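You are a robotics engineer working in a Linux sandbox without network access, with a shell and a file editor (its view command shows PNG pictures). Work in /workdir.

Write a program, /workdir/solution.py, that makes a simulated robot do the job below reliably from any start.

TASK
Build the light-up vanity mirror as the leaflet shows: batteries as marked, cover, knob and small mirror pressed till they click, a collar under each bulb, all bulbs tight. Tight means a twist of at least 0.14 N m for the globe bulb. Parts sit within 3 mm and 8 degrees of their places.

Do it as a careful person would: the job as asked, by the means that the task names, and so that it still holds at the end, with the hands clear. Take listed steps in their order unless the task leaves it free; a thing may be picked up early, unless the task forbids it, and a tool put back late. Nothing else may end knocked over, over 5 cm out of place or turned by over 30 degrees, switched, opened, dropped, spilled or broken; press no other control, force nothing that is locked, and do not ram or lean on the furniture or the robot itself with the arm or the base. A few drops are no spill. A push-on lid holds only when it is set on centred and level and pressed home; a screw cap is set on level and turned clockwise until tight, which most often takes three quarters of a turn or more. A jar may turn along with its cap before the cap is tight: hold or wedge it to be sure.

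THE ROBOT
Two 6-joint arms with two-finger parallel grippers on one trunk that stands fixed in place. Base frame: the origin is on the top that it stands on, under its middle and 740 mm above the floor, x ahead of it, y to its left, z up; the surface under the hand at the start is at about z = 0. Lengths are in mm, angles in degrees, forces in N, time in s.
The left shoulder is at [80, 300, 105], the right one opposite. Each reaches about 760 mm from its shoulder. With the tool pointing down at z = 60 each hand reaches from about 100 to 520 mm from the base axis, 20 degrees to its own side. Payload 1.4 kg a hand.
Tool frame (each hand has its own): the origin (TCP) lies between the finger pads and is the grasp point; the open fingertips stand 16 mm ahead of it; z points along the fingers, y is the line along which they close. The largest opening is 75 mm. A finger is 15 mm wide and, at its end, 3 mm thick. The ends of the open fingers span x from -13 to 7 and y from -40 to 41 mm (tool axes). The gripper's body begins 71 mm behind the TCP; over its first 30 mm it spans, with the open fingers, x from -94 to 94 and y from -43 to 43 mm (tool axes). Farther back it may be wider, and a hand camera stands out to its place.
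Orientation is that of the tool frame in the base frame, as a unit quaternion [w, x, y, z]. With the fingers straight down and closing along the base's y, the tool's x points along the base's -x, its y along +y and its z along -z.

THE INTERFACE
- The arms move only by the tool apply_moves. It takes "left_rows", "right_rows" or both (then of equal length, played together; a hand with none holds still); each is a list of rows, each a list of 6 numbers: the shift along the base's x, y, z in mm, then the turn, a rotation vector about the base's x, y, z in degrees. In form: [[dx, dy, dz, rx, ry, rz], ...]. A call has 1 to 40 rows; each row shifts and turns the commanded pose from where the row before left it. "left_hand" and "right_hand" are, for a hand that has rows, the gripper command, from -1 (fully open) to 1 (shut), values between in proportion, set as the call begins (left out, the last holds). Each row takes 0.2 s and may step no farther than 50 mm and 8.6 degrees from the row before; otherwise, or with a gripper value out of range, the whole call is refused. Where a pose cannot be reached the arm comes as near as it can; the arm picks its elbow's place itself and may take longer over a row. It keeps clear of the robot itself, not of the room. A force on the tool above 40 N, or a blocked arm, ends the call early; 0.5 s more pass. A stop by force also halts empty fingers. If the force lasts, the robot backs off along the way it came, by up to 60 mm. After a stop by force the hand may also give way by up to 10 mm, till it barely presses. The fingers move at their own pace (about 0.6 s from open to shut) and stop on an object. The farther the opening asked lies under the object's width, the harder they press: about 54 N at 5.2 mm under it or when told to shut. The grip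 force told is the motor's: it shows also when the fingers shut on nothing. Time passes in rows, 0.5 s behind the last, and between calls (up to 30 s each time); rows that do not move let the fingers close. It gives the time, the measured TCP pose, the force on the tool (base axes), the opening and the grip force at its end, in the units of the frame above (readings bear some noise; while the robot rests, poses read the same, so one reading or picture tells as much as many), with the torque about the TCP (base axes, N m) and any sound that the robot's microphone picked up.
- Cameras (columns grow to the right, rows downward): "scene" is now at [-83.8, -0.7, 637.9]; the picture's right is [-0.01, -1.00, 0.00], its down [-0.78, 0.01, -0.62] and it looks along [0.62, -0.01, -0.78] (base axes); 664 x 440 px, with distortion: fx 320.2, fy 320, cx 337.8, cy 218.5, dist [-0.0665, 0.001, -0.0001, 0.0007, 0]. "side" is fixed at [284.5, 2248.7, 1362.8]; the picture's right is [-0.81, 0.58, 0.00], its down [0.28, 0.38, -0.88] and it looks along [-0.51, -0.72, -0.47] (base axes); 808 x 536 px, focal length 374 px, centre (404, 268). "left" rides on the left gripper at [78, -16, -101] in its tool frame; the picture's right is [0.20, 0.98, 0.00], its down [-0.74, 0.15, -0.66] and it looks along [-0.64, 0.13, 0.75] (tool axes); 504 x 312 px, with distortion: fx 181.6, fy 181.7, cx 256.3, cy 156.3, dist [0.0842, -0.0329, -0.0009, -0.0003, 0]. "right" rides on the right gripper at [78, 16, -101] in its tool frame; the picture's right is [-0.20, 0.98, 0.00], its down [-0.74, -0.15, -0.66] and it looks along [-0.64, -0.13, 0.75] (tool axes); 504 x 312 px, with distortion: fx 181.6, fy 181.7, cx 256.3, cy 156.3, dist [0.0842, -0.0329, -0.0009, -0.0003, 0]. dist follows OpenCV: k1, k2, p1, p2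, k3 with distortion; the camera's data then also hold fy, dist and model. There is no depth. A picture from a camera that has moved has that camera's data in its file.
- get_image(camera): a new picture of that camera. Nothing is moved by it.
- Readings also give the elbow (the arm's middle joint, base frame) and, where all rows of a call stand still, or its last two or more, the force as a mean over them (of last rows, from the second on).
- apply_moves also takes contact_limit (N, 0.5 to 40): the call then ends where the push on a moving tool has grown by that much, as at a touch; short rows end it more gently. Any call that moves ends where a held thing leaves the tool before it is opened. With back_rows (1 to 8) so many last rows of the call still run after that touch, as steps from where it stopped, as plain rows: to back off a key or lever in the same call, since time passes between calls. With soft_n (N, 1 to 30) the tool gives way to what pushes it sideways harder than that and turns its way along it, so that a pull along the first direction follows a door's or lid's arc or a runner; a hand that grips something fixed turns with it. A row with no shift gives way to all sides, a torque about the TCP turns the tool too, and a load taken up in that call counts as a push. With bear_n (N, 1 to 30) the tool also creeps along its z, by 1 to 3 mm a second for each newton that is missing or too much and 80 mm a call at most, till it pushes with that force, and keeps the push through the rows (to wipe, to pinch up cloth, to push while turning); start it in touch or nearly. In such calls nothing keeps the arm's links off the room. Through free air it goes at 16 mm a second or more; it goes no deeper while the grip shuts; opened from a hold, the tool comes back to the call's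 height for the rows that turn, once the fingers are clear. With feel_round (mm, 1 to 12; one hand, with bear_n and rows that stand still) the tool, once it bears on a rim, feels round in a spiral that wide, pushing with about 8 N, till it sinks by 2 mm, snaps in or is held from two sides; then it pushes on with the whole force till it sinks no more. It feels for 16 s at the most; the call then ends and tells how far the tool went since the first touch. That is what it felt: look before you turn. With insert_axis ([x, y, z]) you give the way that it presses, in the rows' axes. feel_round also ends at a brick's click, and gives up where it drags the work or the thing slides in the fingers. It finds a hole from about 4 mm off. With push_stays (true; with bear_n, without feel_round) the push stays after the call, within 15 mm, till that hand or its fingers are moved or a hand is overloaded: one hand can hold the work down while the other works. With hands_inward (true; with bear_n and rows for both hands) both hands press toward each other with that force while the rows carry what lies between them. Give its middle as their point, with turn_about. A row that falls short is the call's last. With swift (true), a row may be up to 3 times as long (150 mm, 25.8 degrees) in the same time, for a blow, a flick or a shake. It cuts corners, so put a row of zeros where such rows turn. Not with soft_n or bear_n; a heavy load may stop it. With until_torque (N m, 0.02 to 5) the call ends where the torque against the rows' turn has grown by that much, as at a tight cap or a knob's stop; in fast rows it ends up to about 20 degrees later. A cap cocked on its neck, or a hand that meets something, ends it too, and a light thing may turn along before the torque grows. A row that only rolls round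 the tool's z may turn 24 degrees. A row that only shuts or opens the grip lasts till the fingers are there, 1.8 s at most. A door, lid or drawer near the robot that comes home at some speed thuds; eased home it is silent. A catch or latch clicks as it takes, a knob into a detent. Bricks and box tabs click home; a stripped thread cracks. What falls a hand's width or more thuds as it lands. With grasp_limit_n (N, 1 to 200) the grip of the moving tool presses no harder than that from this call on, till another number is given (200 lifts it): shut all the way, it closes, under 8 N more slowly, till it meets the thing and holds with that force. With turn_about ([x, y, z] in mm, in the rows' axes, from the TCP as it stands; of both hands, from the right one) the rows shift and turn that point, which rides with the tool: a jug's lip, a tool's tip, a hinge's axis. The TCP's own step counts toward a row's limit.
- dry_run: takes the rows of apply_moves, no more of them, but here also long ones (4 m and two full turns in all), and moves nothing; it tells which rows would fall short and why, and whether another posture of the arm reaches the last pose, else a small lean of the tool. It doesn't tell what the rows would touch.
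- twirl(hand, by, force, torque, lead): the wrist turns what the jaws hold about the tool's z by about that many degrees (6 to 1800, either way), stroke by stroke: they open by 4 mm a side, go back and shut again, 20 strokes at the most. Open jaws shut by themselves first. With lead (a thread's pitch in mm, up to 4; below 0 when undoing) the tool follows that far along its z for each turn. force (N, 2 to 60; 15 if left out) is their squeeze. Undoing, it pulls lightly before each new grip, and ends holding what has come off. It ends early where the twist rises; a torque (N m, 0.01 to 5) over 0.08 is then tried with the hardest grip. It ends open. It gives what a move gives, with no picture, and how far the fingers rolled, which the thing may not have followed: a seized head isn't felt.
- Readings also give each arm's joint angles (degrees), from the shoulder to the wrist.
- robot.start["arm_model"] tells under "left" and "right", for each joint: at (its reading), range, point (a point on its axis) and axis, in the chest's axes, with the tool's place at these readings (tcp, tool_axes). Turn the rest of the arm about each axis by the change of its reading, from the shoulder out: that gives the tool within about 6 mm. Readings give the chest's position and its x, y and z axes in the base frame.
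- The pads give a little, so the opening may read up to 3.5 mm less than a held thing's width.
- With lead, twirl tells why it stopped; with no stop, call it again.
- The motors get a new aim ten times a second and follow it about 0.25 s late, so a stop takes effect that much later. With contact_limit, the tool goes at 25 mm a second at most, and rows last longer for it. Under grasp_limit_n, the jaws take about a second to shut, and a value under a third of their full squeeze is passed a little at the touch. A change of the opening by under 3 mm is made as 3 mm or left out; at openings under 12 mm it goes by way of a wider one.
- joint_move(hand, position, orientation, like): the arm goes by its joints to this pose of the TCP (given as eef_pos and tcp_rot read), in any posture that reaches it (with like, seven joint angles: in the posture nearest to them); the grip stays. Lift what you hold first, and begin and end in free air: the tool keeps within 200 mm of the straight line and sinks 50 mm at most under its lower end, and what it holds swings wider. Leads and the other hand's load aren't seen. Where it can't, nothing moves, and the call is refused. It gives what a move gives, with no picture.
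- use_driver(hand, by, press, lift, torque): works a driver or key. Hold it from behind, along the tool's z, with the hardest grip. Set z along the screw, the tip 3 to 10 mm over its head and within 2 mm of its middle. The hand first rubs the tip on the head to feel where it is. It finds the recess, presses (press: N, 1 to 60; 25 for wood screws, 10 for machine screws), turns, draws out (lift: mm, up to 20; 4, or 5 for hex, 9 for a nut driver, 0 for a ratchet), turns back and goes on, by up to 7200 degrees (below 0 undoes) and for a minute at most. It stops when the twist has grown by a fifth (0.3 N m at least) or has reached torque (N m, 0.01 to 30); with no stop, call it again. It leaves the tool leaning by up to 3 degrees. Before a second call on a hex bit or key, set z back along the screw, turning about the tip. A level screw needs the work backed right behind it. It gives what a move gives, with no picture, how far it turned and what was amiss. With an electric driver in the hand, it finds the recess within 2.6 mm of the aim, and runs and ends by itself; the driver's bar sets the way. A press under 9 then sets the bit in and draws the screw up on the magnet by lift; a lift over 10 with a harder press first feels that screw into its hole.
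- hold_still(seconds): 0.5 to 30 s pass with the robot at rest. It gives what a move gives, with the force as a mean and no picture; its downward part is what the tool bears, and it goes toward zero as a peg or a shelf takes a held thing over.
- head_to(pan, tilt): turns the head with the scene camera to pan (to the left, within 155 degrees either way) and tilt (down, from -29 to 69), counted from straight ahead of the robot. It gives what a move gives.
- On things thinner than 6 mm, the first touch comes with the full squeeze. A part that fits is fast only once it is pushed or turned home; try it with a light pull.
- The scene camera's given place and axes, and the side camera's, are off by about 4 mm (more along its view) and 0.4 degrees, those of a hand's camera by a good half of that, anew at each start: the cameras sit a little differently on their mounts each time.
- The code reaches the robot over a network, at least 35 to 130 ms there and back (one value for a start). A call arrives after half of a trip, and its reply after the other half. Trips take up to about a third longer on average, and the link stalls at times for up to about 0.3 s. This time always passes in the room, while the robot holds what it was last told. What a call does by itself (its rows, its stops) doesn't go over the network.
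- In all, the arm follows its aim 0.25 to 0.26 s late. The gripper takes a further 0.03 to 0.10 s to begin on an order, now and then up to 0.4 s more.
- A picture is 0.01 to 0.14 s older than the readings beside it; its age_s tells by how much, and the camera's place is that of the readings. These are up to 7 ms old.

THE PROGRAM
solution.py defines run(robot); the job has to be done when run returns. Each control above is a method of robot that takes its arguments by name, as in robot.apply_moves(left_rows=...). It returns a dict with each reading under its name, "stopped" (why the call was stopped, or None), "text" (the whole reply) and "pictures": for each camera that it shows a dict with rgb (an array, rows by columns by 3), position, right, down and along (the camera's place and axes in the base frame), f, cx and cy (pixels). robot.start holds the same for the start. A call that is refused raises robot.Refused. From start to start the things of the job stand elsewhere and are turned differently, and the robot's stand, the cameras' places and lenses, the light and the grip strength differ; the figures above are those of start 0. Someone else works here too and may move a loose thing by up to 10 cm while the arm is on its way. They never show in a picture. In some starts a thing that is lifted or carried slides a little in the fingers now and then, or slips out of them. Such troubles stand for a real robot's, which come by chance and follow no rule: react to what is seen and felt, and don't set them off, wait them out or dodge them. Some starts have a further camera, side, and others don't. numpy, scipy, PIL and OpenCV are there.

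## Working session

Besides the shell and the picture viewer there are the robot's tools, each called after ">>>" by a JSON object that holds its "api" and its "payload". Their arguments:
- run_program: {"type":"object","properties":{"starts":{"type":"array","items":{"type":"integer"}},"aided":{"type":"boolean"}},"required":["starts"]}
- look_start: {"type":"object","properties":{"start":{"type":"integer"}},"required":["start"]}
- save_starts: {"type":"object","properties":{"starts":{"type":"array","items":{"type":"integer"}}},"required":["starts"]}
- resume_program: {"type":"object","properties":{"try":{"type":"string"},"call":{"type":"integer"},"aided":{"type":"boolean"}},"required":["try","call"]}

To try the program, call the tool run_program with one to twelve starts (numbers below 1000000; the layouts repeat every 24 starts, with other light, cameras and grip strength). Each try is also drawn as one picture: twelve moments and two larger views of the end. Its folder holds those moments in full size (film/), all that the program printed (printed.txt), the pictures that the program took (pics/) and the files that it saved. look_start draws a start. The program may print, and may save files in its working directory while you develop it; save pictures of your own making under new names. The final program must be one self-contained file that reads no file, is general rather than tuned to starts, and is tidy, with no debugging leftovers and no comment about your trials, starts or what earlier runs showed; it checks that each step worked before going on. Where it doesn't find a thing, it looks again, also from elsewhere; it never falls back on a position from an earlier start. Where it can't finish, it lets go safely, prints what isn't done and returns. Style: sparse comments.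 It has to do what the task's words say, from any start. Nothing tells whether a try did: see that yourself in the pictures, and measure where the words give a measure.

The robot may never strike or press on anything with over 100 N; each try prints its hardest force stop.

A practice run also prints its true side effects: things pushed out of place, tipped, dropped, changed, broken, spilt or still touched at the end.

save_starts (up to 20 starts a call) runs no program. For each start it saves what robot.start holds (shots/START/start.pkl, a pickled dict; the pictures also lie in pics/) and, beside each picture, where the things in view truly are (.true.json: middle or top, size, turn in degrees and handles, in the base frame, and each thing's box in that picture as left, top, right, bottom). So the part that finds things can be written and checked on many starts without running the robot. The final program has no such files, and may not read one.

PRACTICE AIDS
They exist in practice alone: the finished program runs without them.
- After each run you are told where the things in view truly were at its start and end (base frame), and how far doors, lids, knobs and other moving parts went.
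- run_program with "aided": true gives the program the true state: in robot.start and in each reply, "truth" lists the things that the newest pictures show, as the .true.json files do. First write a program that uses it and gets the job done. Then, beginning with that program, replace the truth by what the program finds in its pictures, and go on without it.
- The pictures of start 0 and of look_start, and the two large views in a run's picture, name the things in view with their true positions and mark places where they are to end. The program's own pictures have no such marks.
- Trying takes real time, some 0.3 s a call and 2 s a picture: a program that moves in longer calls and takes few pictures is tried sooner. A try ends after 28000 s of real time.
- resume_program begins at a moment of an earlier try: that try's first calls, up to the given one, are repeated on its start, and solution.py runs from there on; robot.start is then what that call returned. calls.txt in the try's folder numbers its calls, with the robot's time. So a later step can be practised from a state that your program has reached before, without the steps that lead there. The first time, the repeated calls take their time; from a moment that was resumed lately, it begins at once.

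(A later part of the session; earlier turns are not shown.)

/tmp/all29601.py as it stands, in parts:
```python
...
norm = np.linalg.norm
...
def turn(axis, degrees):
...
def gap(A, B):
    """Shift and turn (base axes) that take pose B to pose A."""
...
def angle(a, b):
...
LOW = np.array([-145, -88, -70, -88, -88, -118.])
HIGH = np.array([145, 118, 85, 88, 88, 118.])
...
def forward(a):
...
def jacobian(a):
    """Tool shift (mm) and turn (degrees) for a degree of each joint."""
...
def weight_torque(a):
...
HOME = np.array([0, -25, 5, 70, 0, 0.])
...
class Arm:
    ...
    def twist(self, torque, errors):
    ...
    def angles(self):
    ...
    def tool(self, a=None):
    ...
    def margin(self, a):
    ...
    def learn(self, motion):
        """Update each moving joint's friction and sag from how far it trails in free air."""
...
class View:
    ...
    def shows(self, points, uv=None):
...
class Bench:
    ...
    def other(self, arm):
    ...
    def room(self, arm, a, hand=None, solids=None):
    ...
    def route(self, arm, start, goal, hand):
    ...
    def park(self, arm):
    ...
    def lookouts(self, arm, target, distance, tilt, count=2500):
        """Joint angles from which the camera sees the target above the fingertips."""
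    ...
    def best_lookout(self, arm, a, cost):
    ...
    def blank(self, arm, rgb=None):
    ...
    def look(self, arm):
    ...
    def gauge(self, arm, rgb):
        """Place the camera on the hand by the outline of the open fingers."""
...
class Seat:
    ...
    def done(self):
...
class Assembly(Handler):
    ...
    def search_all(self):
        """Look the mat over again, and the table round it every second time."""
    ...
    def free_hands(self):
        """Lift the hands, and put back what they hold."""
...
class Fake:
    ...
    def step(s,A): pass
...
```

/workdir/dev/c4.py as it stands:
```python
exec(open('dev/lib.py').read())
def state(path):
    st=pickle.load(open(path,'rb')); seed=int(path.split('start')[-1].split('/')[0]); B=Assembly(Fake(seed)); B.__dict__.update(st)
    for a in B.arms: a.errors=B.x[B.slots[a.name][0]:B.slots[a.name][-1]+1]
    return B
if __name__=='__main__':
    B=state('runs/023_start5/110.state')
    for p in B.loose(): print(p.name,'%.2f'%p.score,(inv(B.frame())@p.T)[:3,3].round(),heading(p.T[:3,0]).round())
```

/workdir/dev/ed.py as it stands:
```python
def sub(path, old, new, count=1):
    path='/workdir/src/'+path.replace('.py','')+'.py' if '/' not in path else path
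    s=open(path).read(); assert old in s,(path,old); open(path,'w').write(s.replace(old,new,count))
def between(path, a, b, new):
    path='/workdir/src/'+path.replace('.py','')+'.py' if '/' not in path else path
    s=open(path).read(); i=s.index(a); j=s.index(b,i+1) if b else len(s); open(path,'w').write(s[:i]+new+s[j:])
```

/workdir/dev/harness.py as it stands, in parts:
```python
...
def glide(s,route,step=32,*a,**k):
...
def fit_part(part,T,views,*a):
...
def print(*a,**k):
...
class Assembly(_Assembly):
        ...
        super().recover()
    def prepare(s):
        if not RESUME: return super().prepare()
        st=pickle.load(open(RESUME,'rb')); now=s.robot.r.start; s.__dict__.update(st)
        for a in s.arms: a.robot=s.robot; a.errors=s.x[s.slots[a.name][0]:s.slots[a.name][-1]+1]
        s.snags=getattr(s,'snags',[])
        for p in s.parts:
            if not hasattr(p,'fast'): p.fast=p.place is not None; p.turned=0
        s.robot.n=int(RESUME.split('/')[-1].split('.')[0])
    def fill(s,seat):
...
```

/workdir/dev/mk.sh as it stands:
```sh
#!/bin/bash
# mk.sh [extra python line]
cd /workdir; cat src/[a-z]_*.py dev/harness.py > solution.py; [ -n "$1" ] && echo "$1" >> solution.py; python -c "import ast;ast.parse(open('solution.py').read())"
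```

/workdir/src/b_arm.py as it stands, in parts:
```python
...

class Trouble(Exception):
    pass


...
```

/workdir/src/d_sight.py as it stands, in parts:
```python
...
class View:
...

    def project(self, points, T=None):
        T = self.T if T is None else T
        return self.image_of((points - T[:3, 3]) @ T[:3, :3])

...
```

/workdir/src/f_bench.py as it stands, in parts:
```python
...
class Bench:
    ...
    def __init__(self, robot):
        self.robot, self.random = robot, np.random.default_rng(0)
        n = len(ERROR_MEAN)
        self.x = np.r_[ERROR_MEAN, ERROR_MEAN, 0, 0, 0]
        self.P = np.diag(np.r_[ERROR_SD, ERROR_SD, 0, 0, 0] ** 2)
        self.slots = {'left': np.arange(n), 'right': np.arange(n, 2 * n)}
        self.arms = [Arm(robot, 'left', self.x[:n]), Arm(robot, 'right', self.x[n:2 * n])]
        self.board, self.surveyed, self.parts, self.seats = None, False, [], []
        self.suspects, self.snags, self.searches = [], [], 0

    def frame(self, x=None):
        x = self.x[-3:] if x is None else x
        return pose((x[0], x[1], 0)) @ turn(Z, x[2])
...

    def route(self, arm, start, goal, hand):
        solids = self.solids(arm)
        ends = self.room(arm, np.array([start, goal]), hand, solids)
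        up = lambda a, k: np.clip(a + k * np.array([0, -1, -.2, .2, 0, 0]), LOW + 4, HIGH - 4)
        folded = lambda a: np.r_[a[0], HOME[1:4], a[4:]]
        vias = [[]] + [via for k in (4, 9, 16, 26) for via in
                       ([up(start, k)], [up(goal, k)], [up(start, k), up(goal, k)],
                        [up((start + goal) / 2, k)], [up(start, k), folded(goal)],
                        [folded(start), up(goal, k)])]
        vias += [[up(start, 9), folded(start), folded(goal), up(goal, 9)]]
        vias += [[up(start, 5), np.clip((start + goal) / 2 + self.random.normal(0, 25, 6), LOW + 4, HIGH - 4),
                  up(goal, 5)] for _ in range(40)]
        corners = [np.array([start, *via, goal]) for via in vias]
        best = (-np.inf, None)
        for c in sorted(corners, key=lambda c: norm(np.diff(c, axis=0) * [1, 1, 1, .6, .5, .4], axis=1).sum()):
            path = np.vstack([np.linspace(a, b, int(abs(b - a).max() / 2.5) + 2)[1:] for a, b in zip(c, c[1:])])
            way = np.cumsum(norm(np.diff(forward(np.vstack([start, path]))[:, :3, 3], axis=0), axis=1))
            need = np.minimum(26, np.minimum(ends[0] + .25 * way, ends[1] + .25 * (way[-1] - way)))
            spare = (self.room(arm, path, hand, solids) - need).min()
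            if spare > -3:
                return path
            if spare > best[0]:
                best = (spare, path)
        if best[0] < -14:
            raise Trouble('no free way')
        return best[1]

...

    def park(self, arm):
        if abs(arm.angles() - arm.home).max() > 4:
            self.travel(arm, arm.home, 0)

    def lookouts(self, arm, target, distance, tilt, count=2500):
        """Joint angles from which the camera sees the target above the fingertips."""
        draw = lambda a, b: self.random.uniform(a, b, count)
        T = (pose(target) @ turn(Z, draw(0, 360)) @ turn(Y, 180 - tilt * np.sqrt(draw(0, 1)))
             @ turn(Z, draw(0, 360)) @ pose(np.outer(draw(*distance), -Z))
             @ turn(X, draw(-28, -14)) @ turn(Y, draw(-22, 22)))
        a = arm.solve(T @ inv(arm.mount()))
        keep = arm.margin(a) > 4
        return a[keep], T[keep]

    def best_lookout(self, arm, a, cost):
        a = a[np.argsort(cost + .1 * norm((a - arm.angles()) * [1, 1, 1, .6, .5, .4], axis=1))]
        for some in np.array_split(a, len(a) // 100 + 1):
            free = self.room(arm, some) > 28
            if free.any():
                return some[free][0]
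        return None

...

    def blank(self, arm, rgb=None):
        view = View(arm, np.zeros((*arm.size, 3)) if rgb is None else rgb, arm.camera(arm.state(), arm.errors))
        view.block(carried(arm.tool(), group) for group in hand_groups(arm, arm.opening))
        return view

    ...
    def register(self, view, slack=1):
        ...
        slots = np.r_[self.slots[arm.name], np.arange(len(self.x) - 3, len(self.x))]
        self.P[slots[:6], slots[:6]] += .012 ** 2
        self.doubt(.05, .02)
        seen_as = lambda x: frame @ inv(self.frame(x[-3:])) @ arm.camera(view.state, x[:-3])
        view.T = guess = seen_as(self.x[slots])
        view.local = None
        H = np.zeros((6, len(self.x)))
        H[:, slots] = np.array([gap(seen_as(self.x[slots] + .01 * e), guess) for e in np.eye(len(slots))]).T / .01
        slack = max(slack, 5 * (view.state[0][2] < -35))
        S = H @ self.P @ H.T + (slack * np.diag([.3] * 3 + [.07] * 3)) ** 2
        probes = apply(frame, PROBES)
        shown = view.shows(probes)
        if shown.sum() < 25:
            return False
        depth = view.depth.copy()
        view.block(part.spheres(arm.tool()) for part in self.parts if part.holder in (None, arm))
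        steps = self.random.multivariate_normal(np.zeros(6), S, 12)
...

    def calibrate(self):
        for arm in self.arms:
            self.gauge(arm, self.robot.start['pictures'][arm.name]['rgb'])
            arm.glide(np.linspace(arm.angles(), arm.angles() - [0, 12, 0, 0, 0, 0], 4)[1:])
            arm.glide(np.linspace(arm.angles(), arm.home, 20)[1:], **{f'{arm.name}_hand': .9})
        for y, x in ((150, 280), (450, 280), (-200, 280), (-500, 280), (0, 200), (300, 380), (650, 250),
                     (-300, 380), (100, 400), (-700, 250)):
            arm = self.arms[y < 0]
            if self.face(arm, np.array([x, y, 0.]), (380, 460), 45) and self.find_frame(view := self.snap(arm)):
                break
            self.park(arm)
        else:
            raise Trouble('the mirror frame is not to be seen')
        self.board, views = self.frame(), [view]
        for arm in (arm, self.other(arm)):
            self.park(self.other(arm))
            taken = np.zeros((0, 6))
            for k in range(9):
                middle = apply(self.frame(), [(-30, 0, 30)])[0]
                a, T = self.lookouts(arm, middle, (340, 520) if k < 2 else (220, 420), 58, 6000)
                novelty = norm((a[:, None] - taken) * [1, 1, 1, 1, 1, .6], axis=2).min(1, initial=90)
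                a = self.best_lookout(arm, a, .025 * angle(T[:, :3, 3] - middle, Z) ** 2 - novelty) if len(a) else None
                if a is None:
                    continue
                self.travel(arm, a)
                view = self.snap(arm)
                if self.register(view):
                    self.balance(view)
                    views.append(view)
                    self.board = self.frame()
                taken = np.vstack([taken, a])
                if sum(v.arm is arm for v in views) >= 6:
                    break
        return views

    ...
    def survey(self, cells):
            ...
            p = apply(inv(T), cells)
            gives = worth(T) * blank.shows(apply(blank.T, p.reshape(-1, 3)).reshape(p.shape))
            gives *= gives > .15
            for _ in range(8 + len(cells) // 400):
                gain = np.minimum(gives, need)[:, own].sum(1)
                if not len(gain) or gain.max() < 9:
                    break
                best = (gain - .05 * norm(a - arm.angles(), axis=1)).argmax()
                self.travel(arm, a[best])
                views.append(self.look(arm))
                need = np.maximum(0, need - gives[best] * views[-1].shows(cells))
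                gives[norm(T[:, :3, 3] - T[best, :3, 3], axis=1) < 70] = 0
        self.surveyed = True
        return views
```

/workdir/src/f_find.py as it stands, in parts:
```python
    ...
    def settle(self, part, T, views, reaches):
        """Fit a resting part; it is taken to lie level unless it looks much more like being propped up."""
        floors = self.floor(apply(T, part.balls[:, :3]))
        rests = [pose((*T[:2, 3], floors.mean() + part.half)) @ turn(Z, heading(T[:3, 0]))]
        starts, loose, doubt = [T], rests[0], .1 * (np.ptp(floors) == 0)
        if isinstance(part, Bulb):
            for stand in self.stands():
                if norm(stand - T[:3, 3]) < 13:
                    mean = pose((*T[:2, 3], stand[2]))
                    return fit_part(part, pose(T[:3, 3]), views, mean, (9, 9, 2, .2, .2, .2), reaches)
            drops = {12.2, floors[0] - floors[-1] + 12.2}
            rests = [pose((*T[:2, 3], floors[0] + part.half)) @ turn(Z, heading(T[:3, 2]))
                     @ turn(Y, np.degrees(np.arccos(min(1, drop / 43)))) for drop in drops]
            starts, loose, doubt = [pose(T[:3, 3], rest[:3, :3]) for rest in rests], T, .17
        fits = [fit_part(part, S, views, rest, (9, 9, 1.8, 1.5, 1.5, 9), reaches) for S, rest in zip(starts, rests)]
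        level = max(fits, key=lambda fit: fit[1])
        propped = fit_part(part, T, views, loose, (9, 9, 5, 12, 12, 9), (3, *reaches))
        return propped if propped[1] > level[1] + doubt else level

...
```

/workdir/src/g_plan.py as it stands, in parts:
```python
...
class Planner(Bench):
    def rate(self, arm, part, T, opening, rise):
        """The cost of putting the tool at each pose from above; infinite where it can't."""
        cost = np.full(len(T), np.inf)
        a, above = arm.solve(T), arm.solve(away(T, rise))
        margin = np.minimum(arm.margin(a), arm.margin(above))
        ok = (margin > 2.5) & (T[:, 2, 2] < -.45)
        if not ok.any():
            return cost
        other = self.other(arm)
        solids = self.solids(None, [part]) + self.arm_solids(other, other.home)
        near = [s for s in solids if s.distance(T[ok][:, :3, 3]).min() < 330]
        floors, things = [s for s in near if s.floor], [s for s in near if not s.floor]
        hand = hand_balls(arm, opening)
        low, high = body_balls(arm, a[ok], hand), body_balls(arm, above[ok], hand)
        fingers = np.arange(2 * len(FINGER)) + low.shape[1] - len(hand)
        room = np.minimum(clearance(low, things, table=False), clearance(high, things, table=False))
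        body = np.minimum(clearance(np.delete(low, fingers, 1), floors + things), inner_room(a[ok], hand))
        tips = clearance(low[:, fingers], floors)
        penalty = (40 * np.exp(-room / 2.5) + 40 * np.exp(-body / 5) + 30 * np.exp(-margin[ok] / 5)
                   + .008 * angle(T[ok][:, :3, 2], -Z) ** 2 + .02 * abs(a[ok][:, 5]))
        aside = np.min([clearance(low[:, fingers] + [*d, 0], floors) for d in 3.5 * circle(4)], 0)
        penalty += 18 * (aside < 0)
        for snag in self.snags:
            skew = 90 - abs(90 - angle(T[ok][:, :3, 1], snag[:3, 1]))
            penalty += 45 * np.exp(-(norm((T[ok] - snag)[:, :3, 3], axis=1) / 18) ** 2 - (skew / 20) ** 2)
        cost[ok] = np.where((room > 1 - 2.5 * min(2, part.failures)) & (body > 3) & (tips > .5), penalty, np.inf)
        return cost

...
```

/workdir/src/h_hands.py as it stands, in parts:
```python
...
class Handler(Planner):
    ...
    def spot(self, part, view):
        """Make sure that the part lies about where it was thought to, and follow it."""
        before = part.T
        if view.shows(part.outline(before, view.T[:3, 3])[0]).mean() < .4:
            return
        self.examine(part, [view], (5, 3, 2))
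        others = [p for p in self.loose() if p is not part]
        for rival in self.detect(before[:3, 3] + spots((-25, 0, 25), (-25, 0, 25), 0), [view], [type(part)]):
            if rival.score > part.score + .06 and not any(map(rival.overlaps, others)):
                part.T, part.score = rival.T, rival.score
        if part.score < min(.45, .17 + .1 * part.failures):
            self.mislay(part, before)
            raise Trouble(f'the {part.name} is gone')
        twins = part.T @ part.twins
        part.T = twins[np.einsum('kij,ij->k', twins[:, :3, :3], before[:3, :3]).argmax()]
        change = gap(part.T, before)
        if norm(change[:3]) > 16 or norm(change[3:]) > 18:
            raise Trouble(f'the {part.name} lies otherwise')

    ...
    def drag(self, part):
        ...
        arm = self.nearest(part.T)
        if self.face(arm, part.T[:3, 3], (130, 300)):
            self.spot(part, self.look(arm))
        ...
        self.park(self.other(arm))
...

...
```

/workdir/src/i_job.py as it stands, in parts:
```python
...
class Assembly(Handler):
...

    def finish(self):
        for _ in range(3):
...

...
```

```bash
cd /workdir && cat > dev/b11.py <<'EOF'
exec(open('dev/c4.py').read().split("if __name__")[0])
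s=state('runs/030_start23/72.state'); arm=s.arms[0]; print(arm.errors)
for raw,err in (([55.2,53.4,-51.7,36.2,3.8,53.1],[-5.7,-6.3,-3]),([53.9,57,-58.4,39.7,8.1,50.3],[-7.6,-8.6,-3.6]),([54,61.8,-67.2,45.3,8.2,49.9],[-10.4,-11.2,-4.5]),([60.3,52.3,-58.6,79.6,.1,50],[-7.3,-7.2,-3.5]),
   ([85.5,47.9,-53.2,75.6,-45.1,-101],[-3.1,1.4,.4]),([92.2,59.7,-61,75.5,-64.5,-94.1],[-4.1,1.3,-1.1]),([85,13.1,-60,77.6,-58.5,-94.4],[-.4,6.6,-1.1]),([95.4,25.1,-50.8,77.5,-59.5,-93.8],[1.1,2.9,-.3])):
    raw=np.array(raw); tw=arm.twist(weight_torque(raw),arm.errors); R=turn(Z,-raw[0])[:3,:3]
    d=R@gap(forward(raw+tw),forward(raw))[:3]; d2=R@gap(arm.tool(raw+tw),arm.foot@forward(raw))[:3]
    J=R@jacobian(raw)[:3]*tw
    print(raw[2],'err',np.array(err),'scaled',np.array(err)/((-raw[2]-32)/44),'d',d,'with base',d2,'| each',J.T.round(0).tolist())
EOF
python dev/b11.py
```

```text
[ 0.14  0.67 -0.85  2.89 -1.92 -9.25  0.05  0.04  0.07  0.21  0.24  0.21  0.17  0.14  0.14  0.11  0.13  0.11 -0.83  5.06 -2.65 -0.12 -1.38  1.58  0.75 -1.25 -0.14 -0.22 -0.16]
-51.7 err [-5.7 -6.3 -3. ] scaled [-12.73 -14.07  -6.7 ] d [-11.06  -8.8  -27.94] with base [ -8.87  -2.64 -23.71] | each [[-0.0, 2.0, 0.0], [1.0, 0.0, -15.0], [0.0, 0.0, 2.0], [-10.0, 0.0, -10.0], [1.0, -6.0, -1.0], [-3.0, -4.0, -5.0]]
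-58.4 err [-7.6 -8.6 -3.6] scaled [-12.67 -14.33  -6.  ] d [-10.43  -9.01 -28.12] with base [ -8.37  -2.81 -23.77] | each [[-0.0, 2.0, 0.0], [1.0, 0.0, -16.0], [0.0, 0.0, 2.0], [-10.0, -0.0, -9.0], [2.0, -6.0, -1.0], [-3.0, -5.0, -5.0]]
-67.2 err [-10.4 -11.2  -4.5] scaled [-13.   -14.    -5.62] d [-10.98  -9.04 -27.86] with base [ -8.82  -2.99 -23.53] | each [[-0.0, 2.0, 0.0], [1.0, 0.0, -16.0], [0.0, 0.0, 2.0], [-10.0, -0.0, -9.0], [2.0, -6.0, -1.0], [-3.0, -5.0, -5.0]]
-58.6 err [-7.3 -7.2 -3.5] scaled [-12.08 -11.91  -5.79] d [-16.77  -9.45 -13.58] with base [-13.83  -3.96 -11.81] | each [[-0.0, 1.0, 0.0], [0.0, 0.0, -11.0], [1.0, -0.0, 2.0], [-13.0, -0.0, -2.0], [0.0, -6.0, -1.0], [-5.0, -5.0, -2.0]]
-53.2 err [-3.1  1.4  0.4] scaled [-6.43  2.91  0.83] d [ 0.81  0.13 -8.19] with base [ 5.82  6.41 -7.39] | each [[0.0, 1.0, 0.0], [3.0, -0.0, -12.0], [0.0, 0.0, 2.0], [-8.0, -0.0, -3.0], [-1.0, -3.0, 4.0], [7.0, 1.0, 1.0]]
-61.0 err [-4.1  1.3 -1.1] scaled [-6.22  1.97 -1.67] d [ 3.45  0.9  -6.81] with base [ 9.12  6.26 -7.05] | each [[0.0, 1.0, 0.0], [2.0, 0.0, -12.0], [0.0, -0.0, 2.0], [-5.0, 0.0, -2.0], [-1.0, -1.0, 5.0], [7.0, 0.0, 1.0]]
-60.0 err [-0.4  6.6 -1.1] scaled [-0.63 10.37 -1.73] d [ 3.88 -0.07 -1.58] with base [ 8.81 13.81 -0.38] | each [[0.0, 1.0, 0.0], [8.0, 0.0, -5.0], [-1.0, 0.0, 2.0], [-3.0, 0.0, -6.0], [-4.0, -1.0, 3.0], [4.0, 0.0, 6.0]]
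-50.8 err [ 1.1  2.9 -0.3] scaled [ 2.57  6.79 -0.7 ] d [ 4.52  0.23 -3.09] with base [11.39 10.31 -3.69] | each [[0.0, 1.0, 0.0], [6.0, 0.0, -8.0], [-0.0, 0.0, 2.0], [-5.0, -0.0, -4.0], [-3.0, -1.0, 4.0], [6.0, 0.0, 4.0]]
```

```bash
cd /workdir && cat > /tmp/e.py <<'EOF'
exec(open('/workdir/dev/ed.py').read())
sub('b_arm',"class Trouble(Exception):","""def stretch(a):
    \"\"\"From 0 to 1 as the elbow straightens, where the readings grow less reliable.\"\"\"
    return np.maximum(0, -32 - a[..., 2]) / 44


class Trouble(Exception):""")
sub('d_sight',"""    def project(self, points, T=None):""","""    def vagueness(self):
        return stretch(self.state[0]) * (self.local is None)

    def project(self, points, T=None):""")
sub('f_bench',"keep = arm.margin(a) > 4\n","keep = (arm.margin(a) > 4) & (stretch(a) < .1)\n")
sub('f_bench',"slack = max(slack, 5 * (view.state[0][2] < -35))","slack = max(slack, min(14, 30 * view.vagueness()))")
between('f_bench',"    def best_lookout(","    def blank(",'''    def visit(self, arm, a, cost):
        """Go to the cheapest of these joint angles that there is a way to; tells whether there was one."""
        a = a[np.argsort(cost + .1 * norm((a - arm.angles()) * [1, 1, 1, .6, .5, .4], axis=1))][:600]
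        for goal in a[self.room(arm, a) > 28][:18:3]:
            if self.route(arm, goal) is not None:
                self.travel(arm, goal)
                return True
        return False

    def face(self, arm, target, distance, tilt=60):
        self.park(self.other(arm))
        a, T = self.lookouts(arm, target, distance, tilt)
        return self.visit(arm, a, angle(T[:, :3, 3] - target, Z))

''')
sub('f_bench',"""                a = self.best_lookout(arm, a, .025 * angle(T[:, :3, 3] - middle, Z) ** 2 - novelty) if len(a) else None
                if a is None:
                    continue
                self.travel(arm, a)
""","""                if not self.visit(arm, a, .025 * angle(T[:, :3, 3] - middle, Z) ** 2 - novelty):
                    continue
""")
sub('f_bench',"taken = np.vstack([taken, a])","taken = np.vstack([taken, arm.angles()])")
sub('f_bench',"""                self.travel(arm, a[best])
                views.append(self.look(arm))
                need = np.maximum(0, need - gives[best] * views[-1].shows(cells))
""","""                if self.visit(arm, a[best, None], 0):
                    views.append(self.look(arm))
                    need = np.maximum(0, need - gives[best] * views[-1].shows(cells))
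""")
between('f_bench',"    def route(","    def park(",'''    def route(self, arm, goal):
        """The shortest path in joint angles that keeps clear, else the least tight one, else None."""
        start, hand, solids = arm.angles(), self.hand(arm), self.solids(arm)
        ends = self.room(arm, np.array([start, goal]), hand, solids)
        inside = lambda a: np.clip(a, LOW + 4, HIGH - 4)
        up = lambda a, k: inside(a + k * np.array([0, -1, -.2, .2, 0, 0]))
        folded = lambda a: np.r_[a[0], HOME[1:4], a[4:]]
        near = lambda a, spread: inside(a + self.random.normal(0, spread, 6))
        vias = [[]] + [via for k in (4, 9, 16, 26) for via in
                       ([up(start, k)], [up(goal, k)], [up(start, k), up(goal, k)],
                        [up((start + goal) / 2, k)], [up(start, k), folded(goal)],
                        [folded(start), up(goal, k)])]
        vias += [[up(start, k), folded(start), folded(goal), up(goal, k)] for k in (9, 22)]
        vias += [[up(start, 5), near((start + goal) / 2, 25), up(goal, 5)] for _ in range(40)]
        vias += [[near(up(start, 16), 7), near(arm.home, 15), near(up(goal, 16), 7)] for _ in range(20)]
        corners = [np.array([start, *via, goal]) for via in vias]
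        best = (-14, None)
        for c in sorted(corners, key=lambda c: norm(np.diff(c, axis=0) * [1, 1, 1, .6, .5, .4], axis=1).sum()):
            path = np.vstack([np.linspace(a, b, int(abs(b - a).max() / 2.5) + 2)[1:] for a, b in zip(c, c[1:])])
            way = np.cumsum(norm(np.diff(forward(np.vstack([start, path]))[:, :3, 3], axis=0), axis=1))
            need = np.minimum(26, np.minimum(ends[0] + .25 * way, ends[1] + .25 * (way[-1] - way)))
            spare = (self.room(arm, path, hand, solids) - need).min()
            if spare > -3:
                return path
            if spare > best[0]:
                best = (spare, path)
        return best[1]

    def travel(self, arm, goal, rest=1):
        path = self.route(arm, goal)
        if path is None:
            raise Trouble('no free way')
        arm.learn(arm.glide(path, rest=rest))

''')
sub('f_find',"""        fits = [fit_part(part, S, views, rest, (9, 9, 1.8, 1.5, 1.5, 9), reaches) for S, rest in zip(starts, rests)]""",
"""        spread = (9, 9, 1.8 + 9 * max(view.vagueness() for view in views), 1.5, 1.5, 9)
        fits = [fit_part(part, S, views, rest, spread, reaches) for S, rest in zip(starts, rests)]""")
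sub('h_hands',"if norm(change[:3]) > 16 or","if norm(change[:3]) > 16 + 20 * view.vagueness() or")
sub('h_hands',"if self.face(arm, part.T[:3, 3], (130, 300)):","if self.face(arm, part.T[:3, 3], (150, 350)):")
sub('g_plan',"+ .02 * abs(a[ok][:, 5]))","+ .02 * abs(a[ok][:, 5]) + 12 * stretch(a[ok]))")
EOF
python /tmp/e.py; grep -n "best_lookout\|\.route(" src/*.py dev/harness.py; cat dev/t1.py | head -20
```

```text
src/f_bench.py:87:        path = self.route(arm, goal)
src/f_bench.py:110:            if self.route(arm, goal) is not None:
exec(open('dev/lib.py').read())
ims=[]
for s in (2,5):
    D,B,V=load(f'runs/011_start{s}')
    for v in V:
        v.T=B.frame()@v.local if v.local is not None else v.arm.camera(v.state,v.arm.errors)
    parts=B.detect(B.cells(),V)
    n={}
    for p in parts:
        n[p.name]=n.get(p.name,0)+1
        if n[p.name]>{'collar':3,'bulb':3}.get(p.name,1) or p.name=='cover': continue
        for v in p.views[:2 if s==2 else 1]:
            P,t,o=p.outline(p.T,v.T[:3,3]); f,nn,st,sh=v.edges(P,t,o,'tones',0,2); r=((f-v.project(P))*nn).sum(1); g=st>.022
            ims.append(draw(v,[(P[g&(abs(r)<.7)],(0,255,0)),(P[g&(abs(r)>=.7)],(0,120,255)),(P[sh&~g],(255,0,0))],4,crop=(centre(p),110),text=f'{p.name} {p.score:.2f}'))
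mont(ims,'v/a.png',7,1)
```

```bash
cd /workdir && cat > /tmp/e.py <<'EOF'
exec(open('/workdir/dev/ed.py').read())
sub('f_bench',"""            if self.route(arm, goal) is not None:
                self.travel(arm, goal)
""","""            if (path := self.route(arm, goal)) is not None:
                arm.learn(arm.glide(path, rest=1))
""")
sub('f_bench',"""    def calibrate(self):
        for arm in self.arms:
            self.gauge(arm, self.robot.start['pictures'][arm.name]['rgb'])
            arm.glide(np.linspace(arm.angles(), arm.angles() - [0, 12, 0, 0, 0, 0], 4)[1:])
            arm.glide(np.linspace(arm.angles(), arm.home, 20)[1:], **{f'{arm.name}_hand': .9})
""","""    def unfold(self):
        for arm in self.arms:
            arm.glide(np.linspace(arm.angles(), arm.angles() - [0, 12, 0, 0, 0, 0], 4)[1:])
            arm.glide(np.linspace(arm.angles(), arm.home, 20)[1:], **{f'{arm.name}_hand': .9})

    def calibrate(self):
        \"\"\"Find the frame, and learn each arm's errors by looking at it from all round.\"\"\"
""")
sub('f_bench',"self.suspects, self.snags, self.searches = [], [], 0\n","""self.suspects, self.snags, self.searches = [], [], 0
        for arm in self.arms:
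            self.gauge(arm, robot.start['pictures'][arm.name]['rgb'])
""")
between('i_job',"    def finish(self)",None,'''    def persist(self, step):
        for attempt in range(4):
            try:
                if attempt:
                    self.free_hands()
                return step()
            except (Trouble, self.robot.Refused) as trouble:
                print(f'trying again: {trouble}')
        raise Trouble('the robot is stuck')

    def finish(self):
        self.free_hands()
        for arm in self.arms:
            self.park(arm)


def run(robot):
    job = Assembly(robot)
    try:
        job.persist(job.unfold)
        job.persist(job.prepare)
        for seat in job.seats:
            job.fill(seat)
        print('the mirror is built')
    except Trouble as trouble:
        missing = ', '.join(seat.kind.name for seat in job.seats if not seat.done())
        print(f'{trouble}; not fitted: {missing or "any part"}')
    with contextlib.suppress(Trouble):
        job.persist(job.finish)
''')
sub('dev/harness.py',"    def prepare(s):","    def unfold(s):\n        if not RESUME: super().unfold()\n    def prepare(s):")
sub('dev/harness.py',"s.fits","s.fits") if False else None
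EOF
python /tmp/e.py; cat > dev/t13.py <<'EOF'
exec(open('dev/lib.py').read())
for s in eval(sys.argv[1]):
    R=Fake(s); B=Assembly(R); t=time.time()
    for a in B.arms: a.given_mount=R.A[a.name].given_mount
    for h,A in R.A.items(): A.errors[23:]=B.arms[h=='right'].errors[23:]
    B.persist(B.unfold); B.persist(B.prepare); print(s,B.x[-3:],R.pics,R.clock,time.time()-t,flush=True)
    n=R.pics; B.search_all(); print(R.pics-n); B.search_all(); print(R.pics-n,time.time()-t); B.persist(B.finish)
EOF
(python dev/t13.py "[18,2]" & python dev/t13.py "[0,17]"; wait) 2>&1 | tail -20
```

```text
18 [296.87 520.86   0.31] 24 138.79999999999998 7.698700189590454
0 [338.94  63.23  -0.66] 27 155.40000000000003 8.92801022529602
11
27 18.047364711761475
2 [ 340.02 -224.92    0.3 ] 27 161.39999999999995 9.05741262435913
15
39 24.13717007637024
17 [289.47 322.     0.71] 25 129.4 7.081749200820923
16
37 23.368756532669067
13
32 18.96325421333313
```

```bash
cd /workdir && awk '/Mem:/{if($3>m)m=$3}END{print m}' /tmp/mem.log; dev/mk.sh "MAXT=40"
```

```text
872
```

>>> {"api": "run_program", "payload": {"starts": [18,7,11,20], "aided": true}}

```text
start 18: the program ran to its end; ended at 2451 s after 1231 calls; force stops 0; side effects: none; picture: runs/034_start18/film.png
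truly, at the start (base frame, mm): bulb collar middle [329.0, 67.0, 14.0], turned -13.0 degrees; bulb collar middle [505.0, 163.0, 17.0], turned -82.0 degrees; globe bulb middle [468.0, 253.0, 25.0], turned -82.0 degrees; globe bulb middle [369.0, 280.0, 44.0], turned -101.0 degrees; globe bulb middle [388.0, 195.0, 25.0], turned -107.0 degrees; battery middle [323.0, 210.0, 15.0], turned 88.0 degrees; battery middle [327.0, 144.0, 15.0], turned -6.0 degrees; battery cover middle [389.0, 928.0, 18.0], turned -177.0 degrees; magnifying mirror middle [434.0, 78.0, 15.0], turned -46.0 degrees; pink pyjama shorts middle [326.0, -84.0, 34.0], its own corners (two of the hem, then the upper outer ends) [[336.0, -38.0, 1.0], [207.0, -47.0, 1.0], [208.0, -151.0, 5.0], [356.0, -177.0, 2.0]], the middle of its top edge [250.0, -104.0, 1.0], 18% lying open; craft board middle [400.0, 520.0, 15.0], turned -90.0 degrees; mirror frame middle [295.0, 520.0, 29.0], turned -90.0 degrees; leaflet middle [544.0, 520.0, 141.0], turned -90.0 degrees
truly, at the end (base frame, mm): bulb collar middle [391.0, 381.0, 39.0], turned 89.0 degrees; bulb collar middle [320.0, 380.0, 39.0], turned -179.0 degrees; bulb collar middle [249.0, 380.0, 39.0], turned 150.0 degrees; globe bulb middle [320.0, 380.0, 65.0], turned -171.0 degrees; globe bulb middle [249.0, 380.0, 65.0], turned -55.0 degrees; globe bulb middle [391.0, 381.0, 65.0], turned -122.0 degrees; battery cover middle [194.0, 550.0, 40.0], turned -90.0 degrees; dimmer knob middle [194.0, 403.0, 39.0], turned 90.0 degrees; magnifying mirror middle [272.0, 456.0, 40.0], turned 12.0 degrees; mirror frame middle [294.0, 518.0, 29.0], turned -90.0 degrees; craft board middle [400.0, 520.0, 15.0], turned -90.0 degrees; leaflet middle [544.0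, 520.0, 141.0], turned -90.0 degrees; pink pyjama shorts middle [327.0, -82.0, 32.0], its own corners (two of the hem, then the upper outer ends) [[336.0, -38.0, 1.0], [206.0, -47.0, 1.0], [208.0, -151.0, 6.0], [356.0, -177.0, 2.0]], the middle of its top edge [250.0, -103.0, 1.0], 18% lying open
trying again: no cover could be taken
trying again: no cover could be taken
trying again: no cover could be taken
trying again: no cover could be taken
trying again: the knob is gone
trying again: no collar could be taken
trying again: no collar could be taken
trying again: no collar could be taken
trying again: no collar could be taken
trying again: the left arm was stopped: out of reach
trying again: the bulb lies otherwise
trying again: the left arm was stopped: out of reach
trying again: out of reach
trying again: no hold on the bulb
the mirror is built

start 7: the program ran to its end; ended at 2302 s after 1129 calls; force stops 0; side effects: none; picture: runs/034_start7/film.png
truly, at the start (base frame, mm): bulb collar middle [497.0, 434.0, 17.0], turned -80.0 degrees; bulb collar middle [399.0, 358.0, 17.0], turned -152.0 degrees; bulb collar middle [270.0, -268.0, 17.0], turned -111.0 degrees; bulb collar middle [335.0, -248.0, 17.0], turned -90.0 degrees; bulb collar middle [529.0, -379.0, 15.0], turned 16.0 degrees; globe bulb middle [180.0, 347.0, 17.0], turned 60.0 degrees; globe bulb middle [375.0, 266.0, 32.0], turned 148.0 degrees; globe bulb middle [518.0, 343.0, 25.0], turned -119.0 degrees; globe bulb middle [525.0, -239.0, 25.0], turned 130.0 degrees; globe bulb middle [335.0, -170.0, 44.0], turned -90.0 degrees; globe bulb middle [420.0, -170.0, 44.0], turned -90.0 degrees; battery middle [365.0, -380.0, 7.0], turned 176.0 degrees; battery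 cover middle [335.0, 463.0, 18.0], turned 0.0 degrees; dimmer knob middle [355.0, -314.0, 16.0], turned 154.0 degrees; magnifying mirror middle [453.0, -247.0, 15.0], turned 78.0 degrees; mirror frame middle [345.0, 70.0, 29.0], turned -90.0 degrees
truly, at the end (base frame, mm): bulb collar middle [442.0, 208.0, 39.0], turned -90.0 degrees; bulb collar middle [300.0, 208.0, 39.0], turned 99.0 degrees; bulb collar middle [371.0, 208.0, 39.0], turned 60.0 degrees; bulb collar middle [300.0, -68.0, 39.0], turned 148.0 degrees; globe bulb middle [300.0, 208.0, 65.0], turned 114.0 degrees; globe bulb middle [371.0, 208.0, 65.0], turned 161.0 degrees; globe bulb middle [299.0, -68.0, 65.0], turned -128.0 degrees; globe bulb middle [370.0, -68.0, 65.0], turned -133.0 degrees; globe bulb middle [442.0, 207.0, 65.0], turned -120.0 degrees; globe bulb middle [441.0, -69.0, 65.0], turned -30.0 degrees; battery cover middle [245.0, 102.0, 40.0], turned -90.0 degrees; magnifying mirror middle [323.0, 8.0, 40.0], turned 129.0 degrees; pink pyjama shorts middle [376.0, -534.0, 33.0], its own corners (two of the hem, then the upper outer ends) [[386.0, -488.0, 1.0], [257.0, -497.0, 1.0], [257.0, -601.0, 5.0], [406.0, -627.0, 2.0]], the middle of its top edge [300.0, -554.0, 1.0], 18% lying open; mirror frame middle [345.0, 70.0, 29.0], turned -90.0 degrees
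trying again: the left arm was stopped: out of reach
trying again: the frame is not where it was
trying again: the left arm was stopped: out of reach
trying again: the frame is not where it was
the mirror is built

start 11: the program ran to its end; ended at 2485 s after 1315 calls; force stops 0; side effects: none; picture: runs/034_start11/film.png
truly, at the start (base frame, mm): bulb collar middle [267.0, 619.0, 15.0], turned 8.0 degrees; bulb collar middle [317.0, 474.0, 17.0], turned -127.0 degrees; bulb collar middle [399.0, 486.0, 17.0], turned -73.0 degrees; bulb collar middle [265.0, -182.0, 17.0], turned -30.0 degrees; bulb collar middle [253.0, -307.0, 9.0], turned 87.0 degrees; bulb collar middle [530.0, -224.0, 17.0], turned 107.0 degrees; globe bulb middle [164.0, 478.0, 17.0], turned 55.0 degrees; globe bulb middle [382.0, 614.0, 21.0], turned 156.0 degrees; globe bulb middle [529.0, 439.0, 25.0], turned 5.0 degrees; globe bulb middle [250.0, -70.0, 44.0], turned -90.0 degrees; globe bulb middle [518.0, -159.0, 25.0], turned -131.0 degrees; globe bulb middle [408.0, -144.0, 25.0], turned -21.0 degrees; battery middle [335.0, -148.0, 15.0], turned 146.0 degrees; battery middle [339.0, -285.0, 12.0], turned 100.0 degrees; battery middle [347.0, -218.0, 15.0], turned -86.0 degrees; battery cover middle [335.0, 563.0, 18.0], turned 0.0 degrees
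truly, at the end (base frame, mm): bulb collar middle [299.0, 309.0, 39.0], turned -112.0 degrees; bulb collar middle [441.0, 309.0, 39.0], turned 98.0 degrees; bulb collar middle [441.0, 33.0, 39.0], turned -30.0 degrees; bulb collar middle [370.0, 309.0, 39.0], turned -29.0 degrees; bulb collar middle [300.0, 32.0, 39.0], turned -155.0 degrees; bulb collar middle [370.0, 33.0, 39.0], turned 166.0 degrees; globe bulb middle [441.0, 33.0, 65.0], turned -137.0 degrees; globe bulb middle [299.0, 309.0, 65.0], turned 121.0 degrees; globe bulb middle [370.0, 309.0, 65.0], turned 106.0 degrees; globe bulb middle [441.0, 309.0, 65.0], turned -105.0 degrees; globe bulb middle [299.0, 33.0, 65.0], turned -114.0 degrees; globe bulb middle [370.0, 33.0, 65.0], turned -118.0 degrees; battery cover middle [244.0, 203.0, 40.0], turned -90.0 degrees; dimmer knob middle [244.0, 56.0, 39.0], turned 124.0 degrees; magnifying mirror middle [322.0, 109.0, 40.0], turned -57.0 degrees; pink pyjama shorts middle [378.0, -432.0, 32.0], its own corners (two of the hem, then the upper outer ends) [[386.0, -388.0, 1.0], [256.0, -398.0, 1.0], [260.0, -503.0, 7.0], [406.0, -527.0, 2.0]], the middle of its top edge [301.0, -453.0, 1.0], 18% lying open
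trying again: the frame is not where it was
trying again: the collar lies otherwise
trying again: the left arm was stopped: stopped in row 9 (left hand): the held thing left the tool; the commanded pose is now the measured one
trying again: the bulb lies otherwise
trying again: the frame is not where it was
the mirror is built

start 20: the program ran to its end; ended at 2825 s after 1340 calls; force stops 0; side effects: none; picture: runs/034_start20/film.png
truly, at the start (base frame, mm): bulb collar middle [182.0, 439.0, 13.0], turned -132.0 degrees; bulb collar middle [378.0, 403.0, 17.0], turned 84.0 degrees; bulb collar middle [457.0, 376.0, 17.0], turned 147.0 degrees; bulb collar middle [217.0, -242.0, 17.0], turned -168.0 degrees; bulb collar middle [335.0, -248.0, 17.0], turned -90.0 degrees; bulb collar middle [508.0, -364.0, 17.0], turned 58.0 degrees; globe bulb middle [283.0, 515.0, 21.0], turned 150.0 degrees; globe bulb middle [270.0, 266.0, 32.0], turned -115.0 degrees; globe bulb middle [536.0, 322.0, 25.0], turned 11.0 degrees; globe bulb middle [250.0, -170.0, 44.0], turned -90.0 degrees; globe bulb middle [546.0, -186.0, 25.0], turned -56.0 degrees; globe bulb middle [404.0, -128.0, 25.0], turned 9.0 degrees; battery middle [247.0, -396.0, 7.0], turned 27.0 degrees; battery middle [256.0, -315.0, 15.0], turned 105.0 degrees; battery middle [328.0, -413.0, 7.0], turned 10.0 degrees; battery cover middle [447.0, 483.0, 18.0], turned 167.0 degrees
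truly, at the end (base frame, mm): bulb collar middle [442.0, 208.0, 39.0], turned 46.0 degrees; bulb collar middle [371.0, 208.0, 39.0], turned -72.0 degrees; bulb collar middle [300.0, 208.0, 39.0], turned 99.0 degrees; bulb collar middle [370.0, -67.0, 39.0], turned -50.0 degrees; bulb collar middle [441.0, -68.0, 39.0], turned -15.0 degrees; bulb collar middle [300.0, -68.0, 39.0], turned 119.0 degrees; globe bulb middle [300.0, 208.0, 65.0], turned 135.0 degrees; globe bulb middle [299.0, -68.0, 65.0], turned 35.0 degrees; globe bulb middle [370.0, -68.0, 65.0], turned -145.0 degrees; globe bulb middle [442.0, 208.0, 65.0], turned -91.0 degrees; globe bulb middle [441.0, -68.0, 65.0], turned -91.0 degrees; globe bulb middle [371.0, 208.0, 65.0], turned 147.0 degrees; battery middle [245.0, 102.0, 37.0], turned -91.0 degrees; battery middle [244.0, 42.0, 37.0], turned -89.0 degrees; battery middle [245.0, 162.0, 38.0], turned -92.0 degrees; battery cover middle [245.0, 102.0, 40.0], turned 90.0 degrees
trying again: the collar is gone
trying again: the bulb lies otherwise
trying again: the bulb lies otherwise
trying again: no bulb could be taken
trying again: the bulb is gone
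trying again: the bulb lies otherwise
trying again: the bulb lies otherwise
trying again: the bulb lies otherwise
trying again: the bulb lies otherwise
trying again: the frame is not where it was
trying again: the bulb lies otherwise
trying again: the bulb lies otherwise
trying again: the bulb is gone
trying again: the bulb lies otherwise
trying again: the bulb lies otherwise
trying again: the bulb lies otherwise
the mirror is built
```

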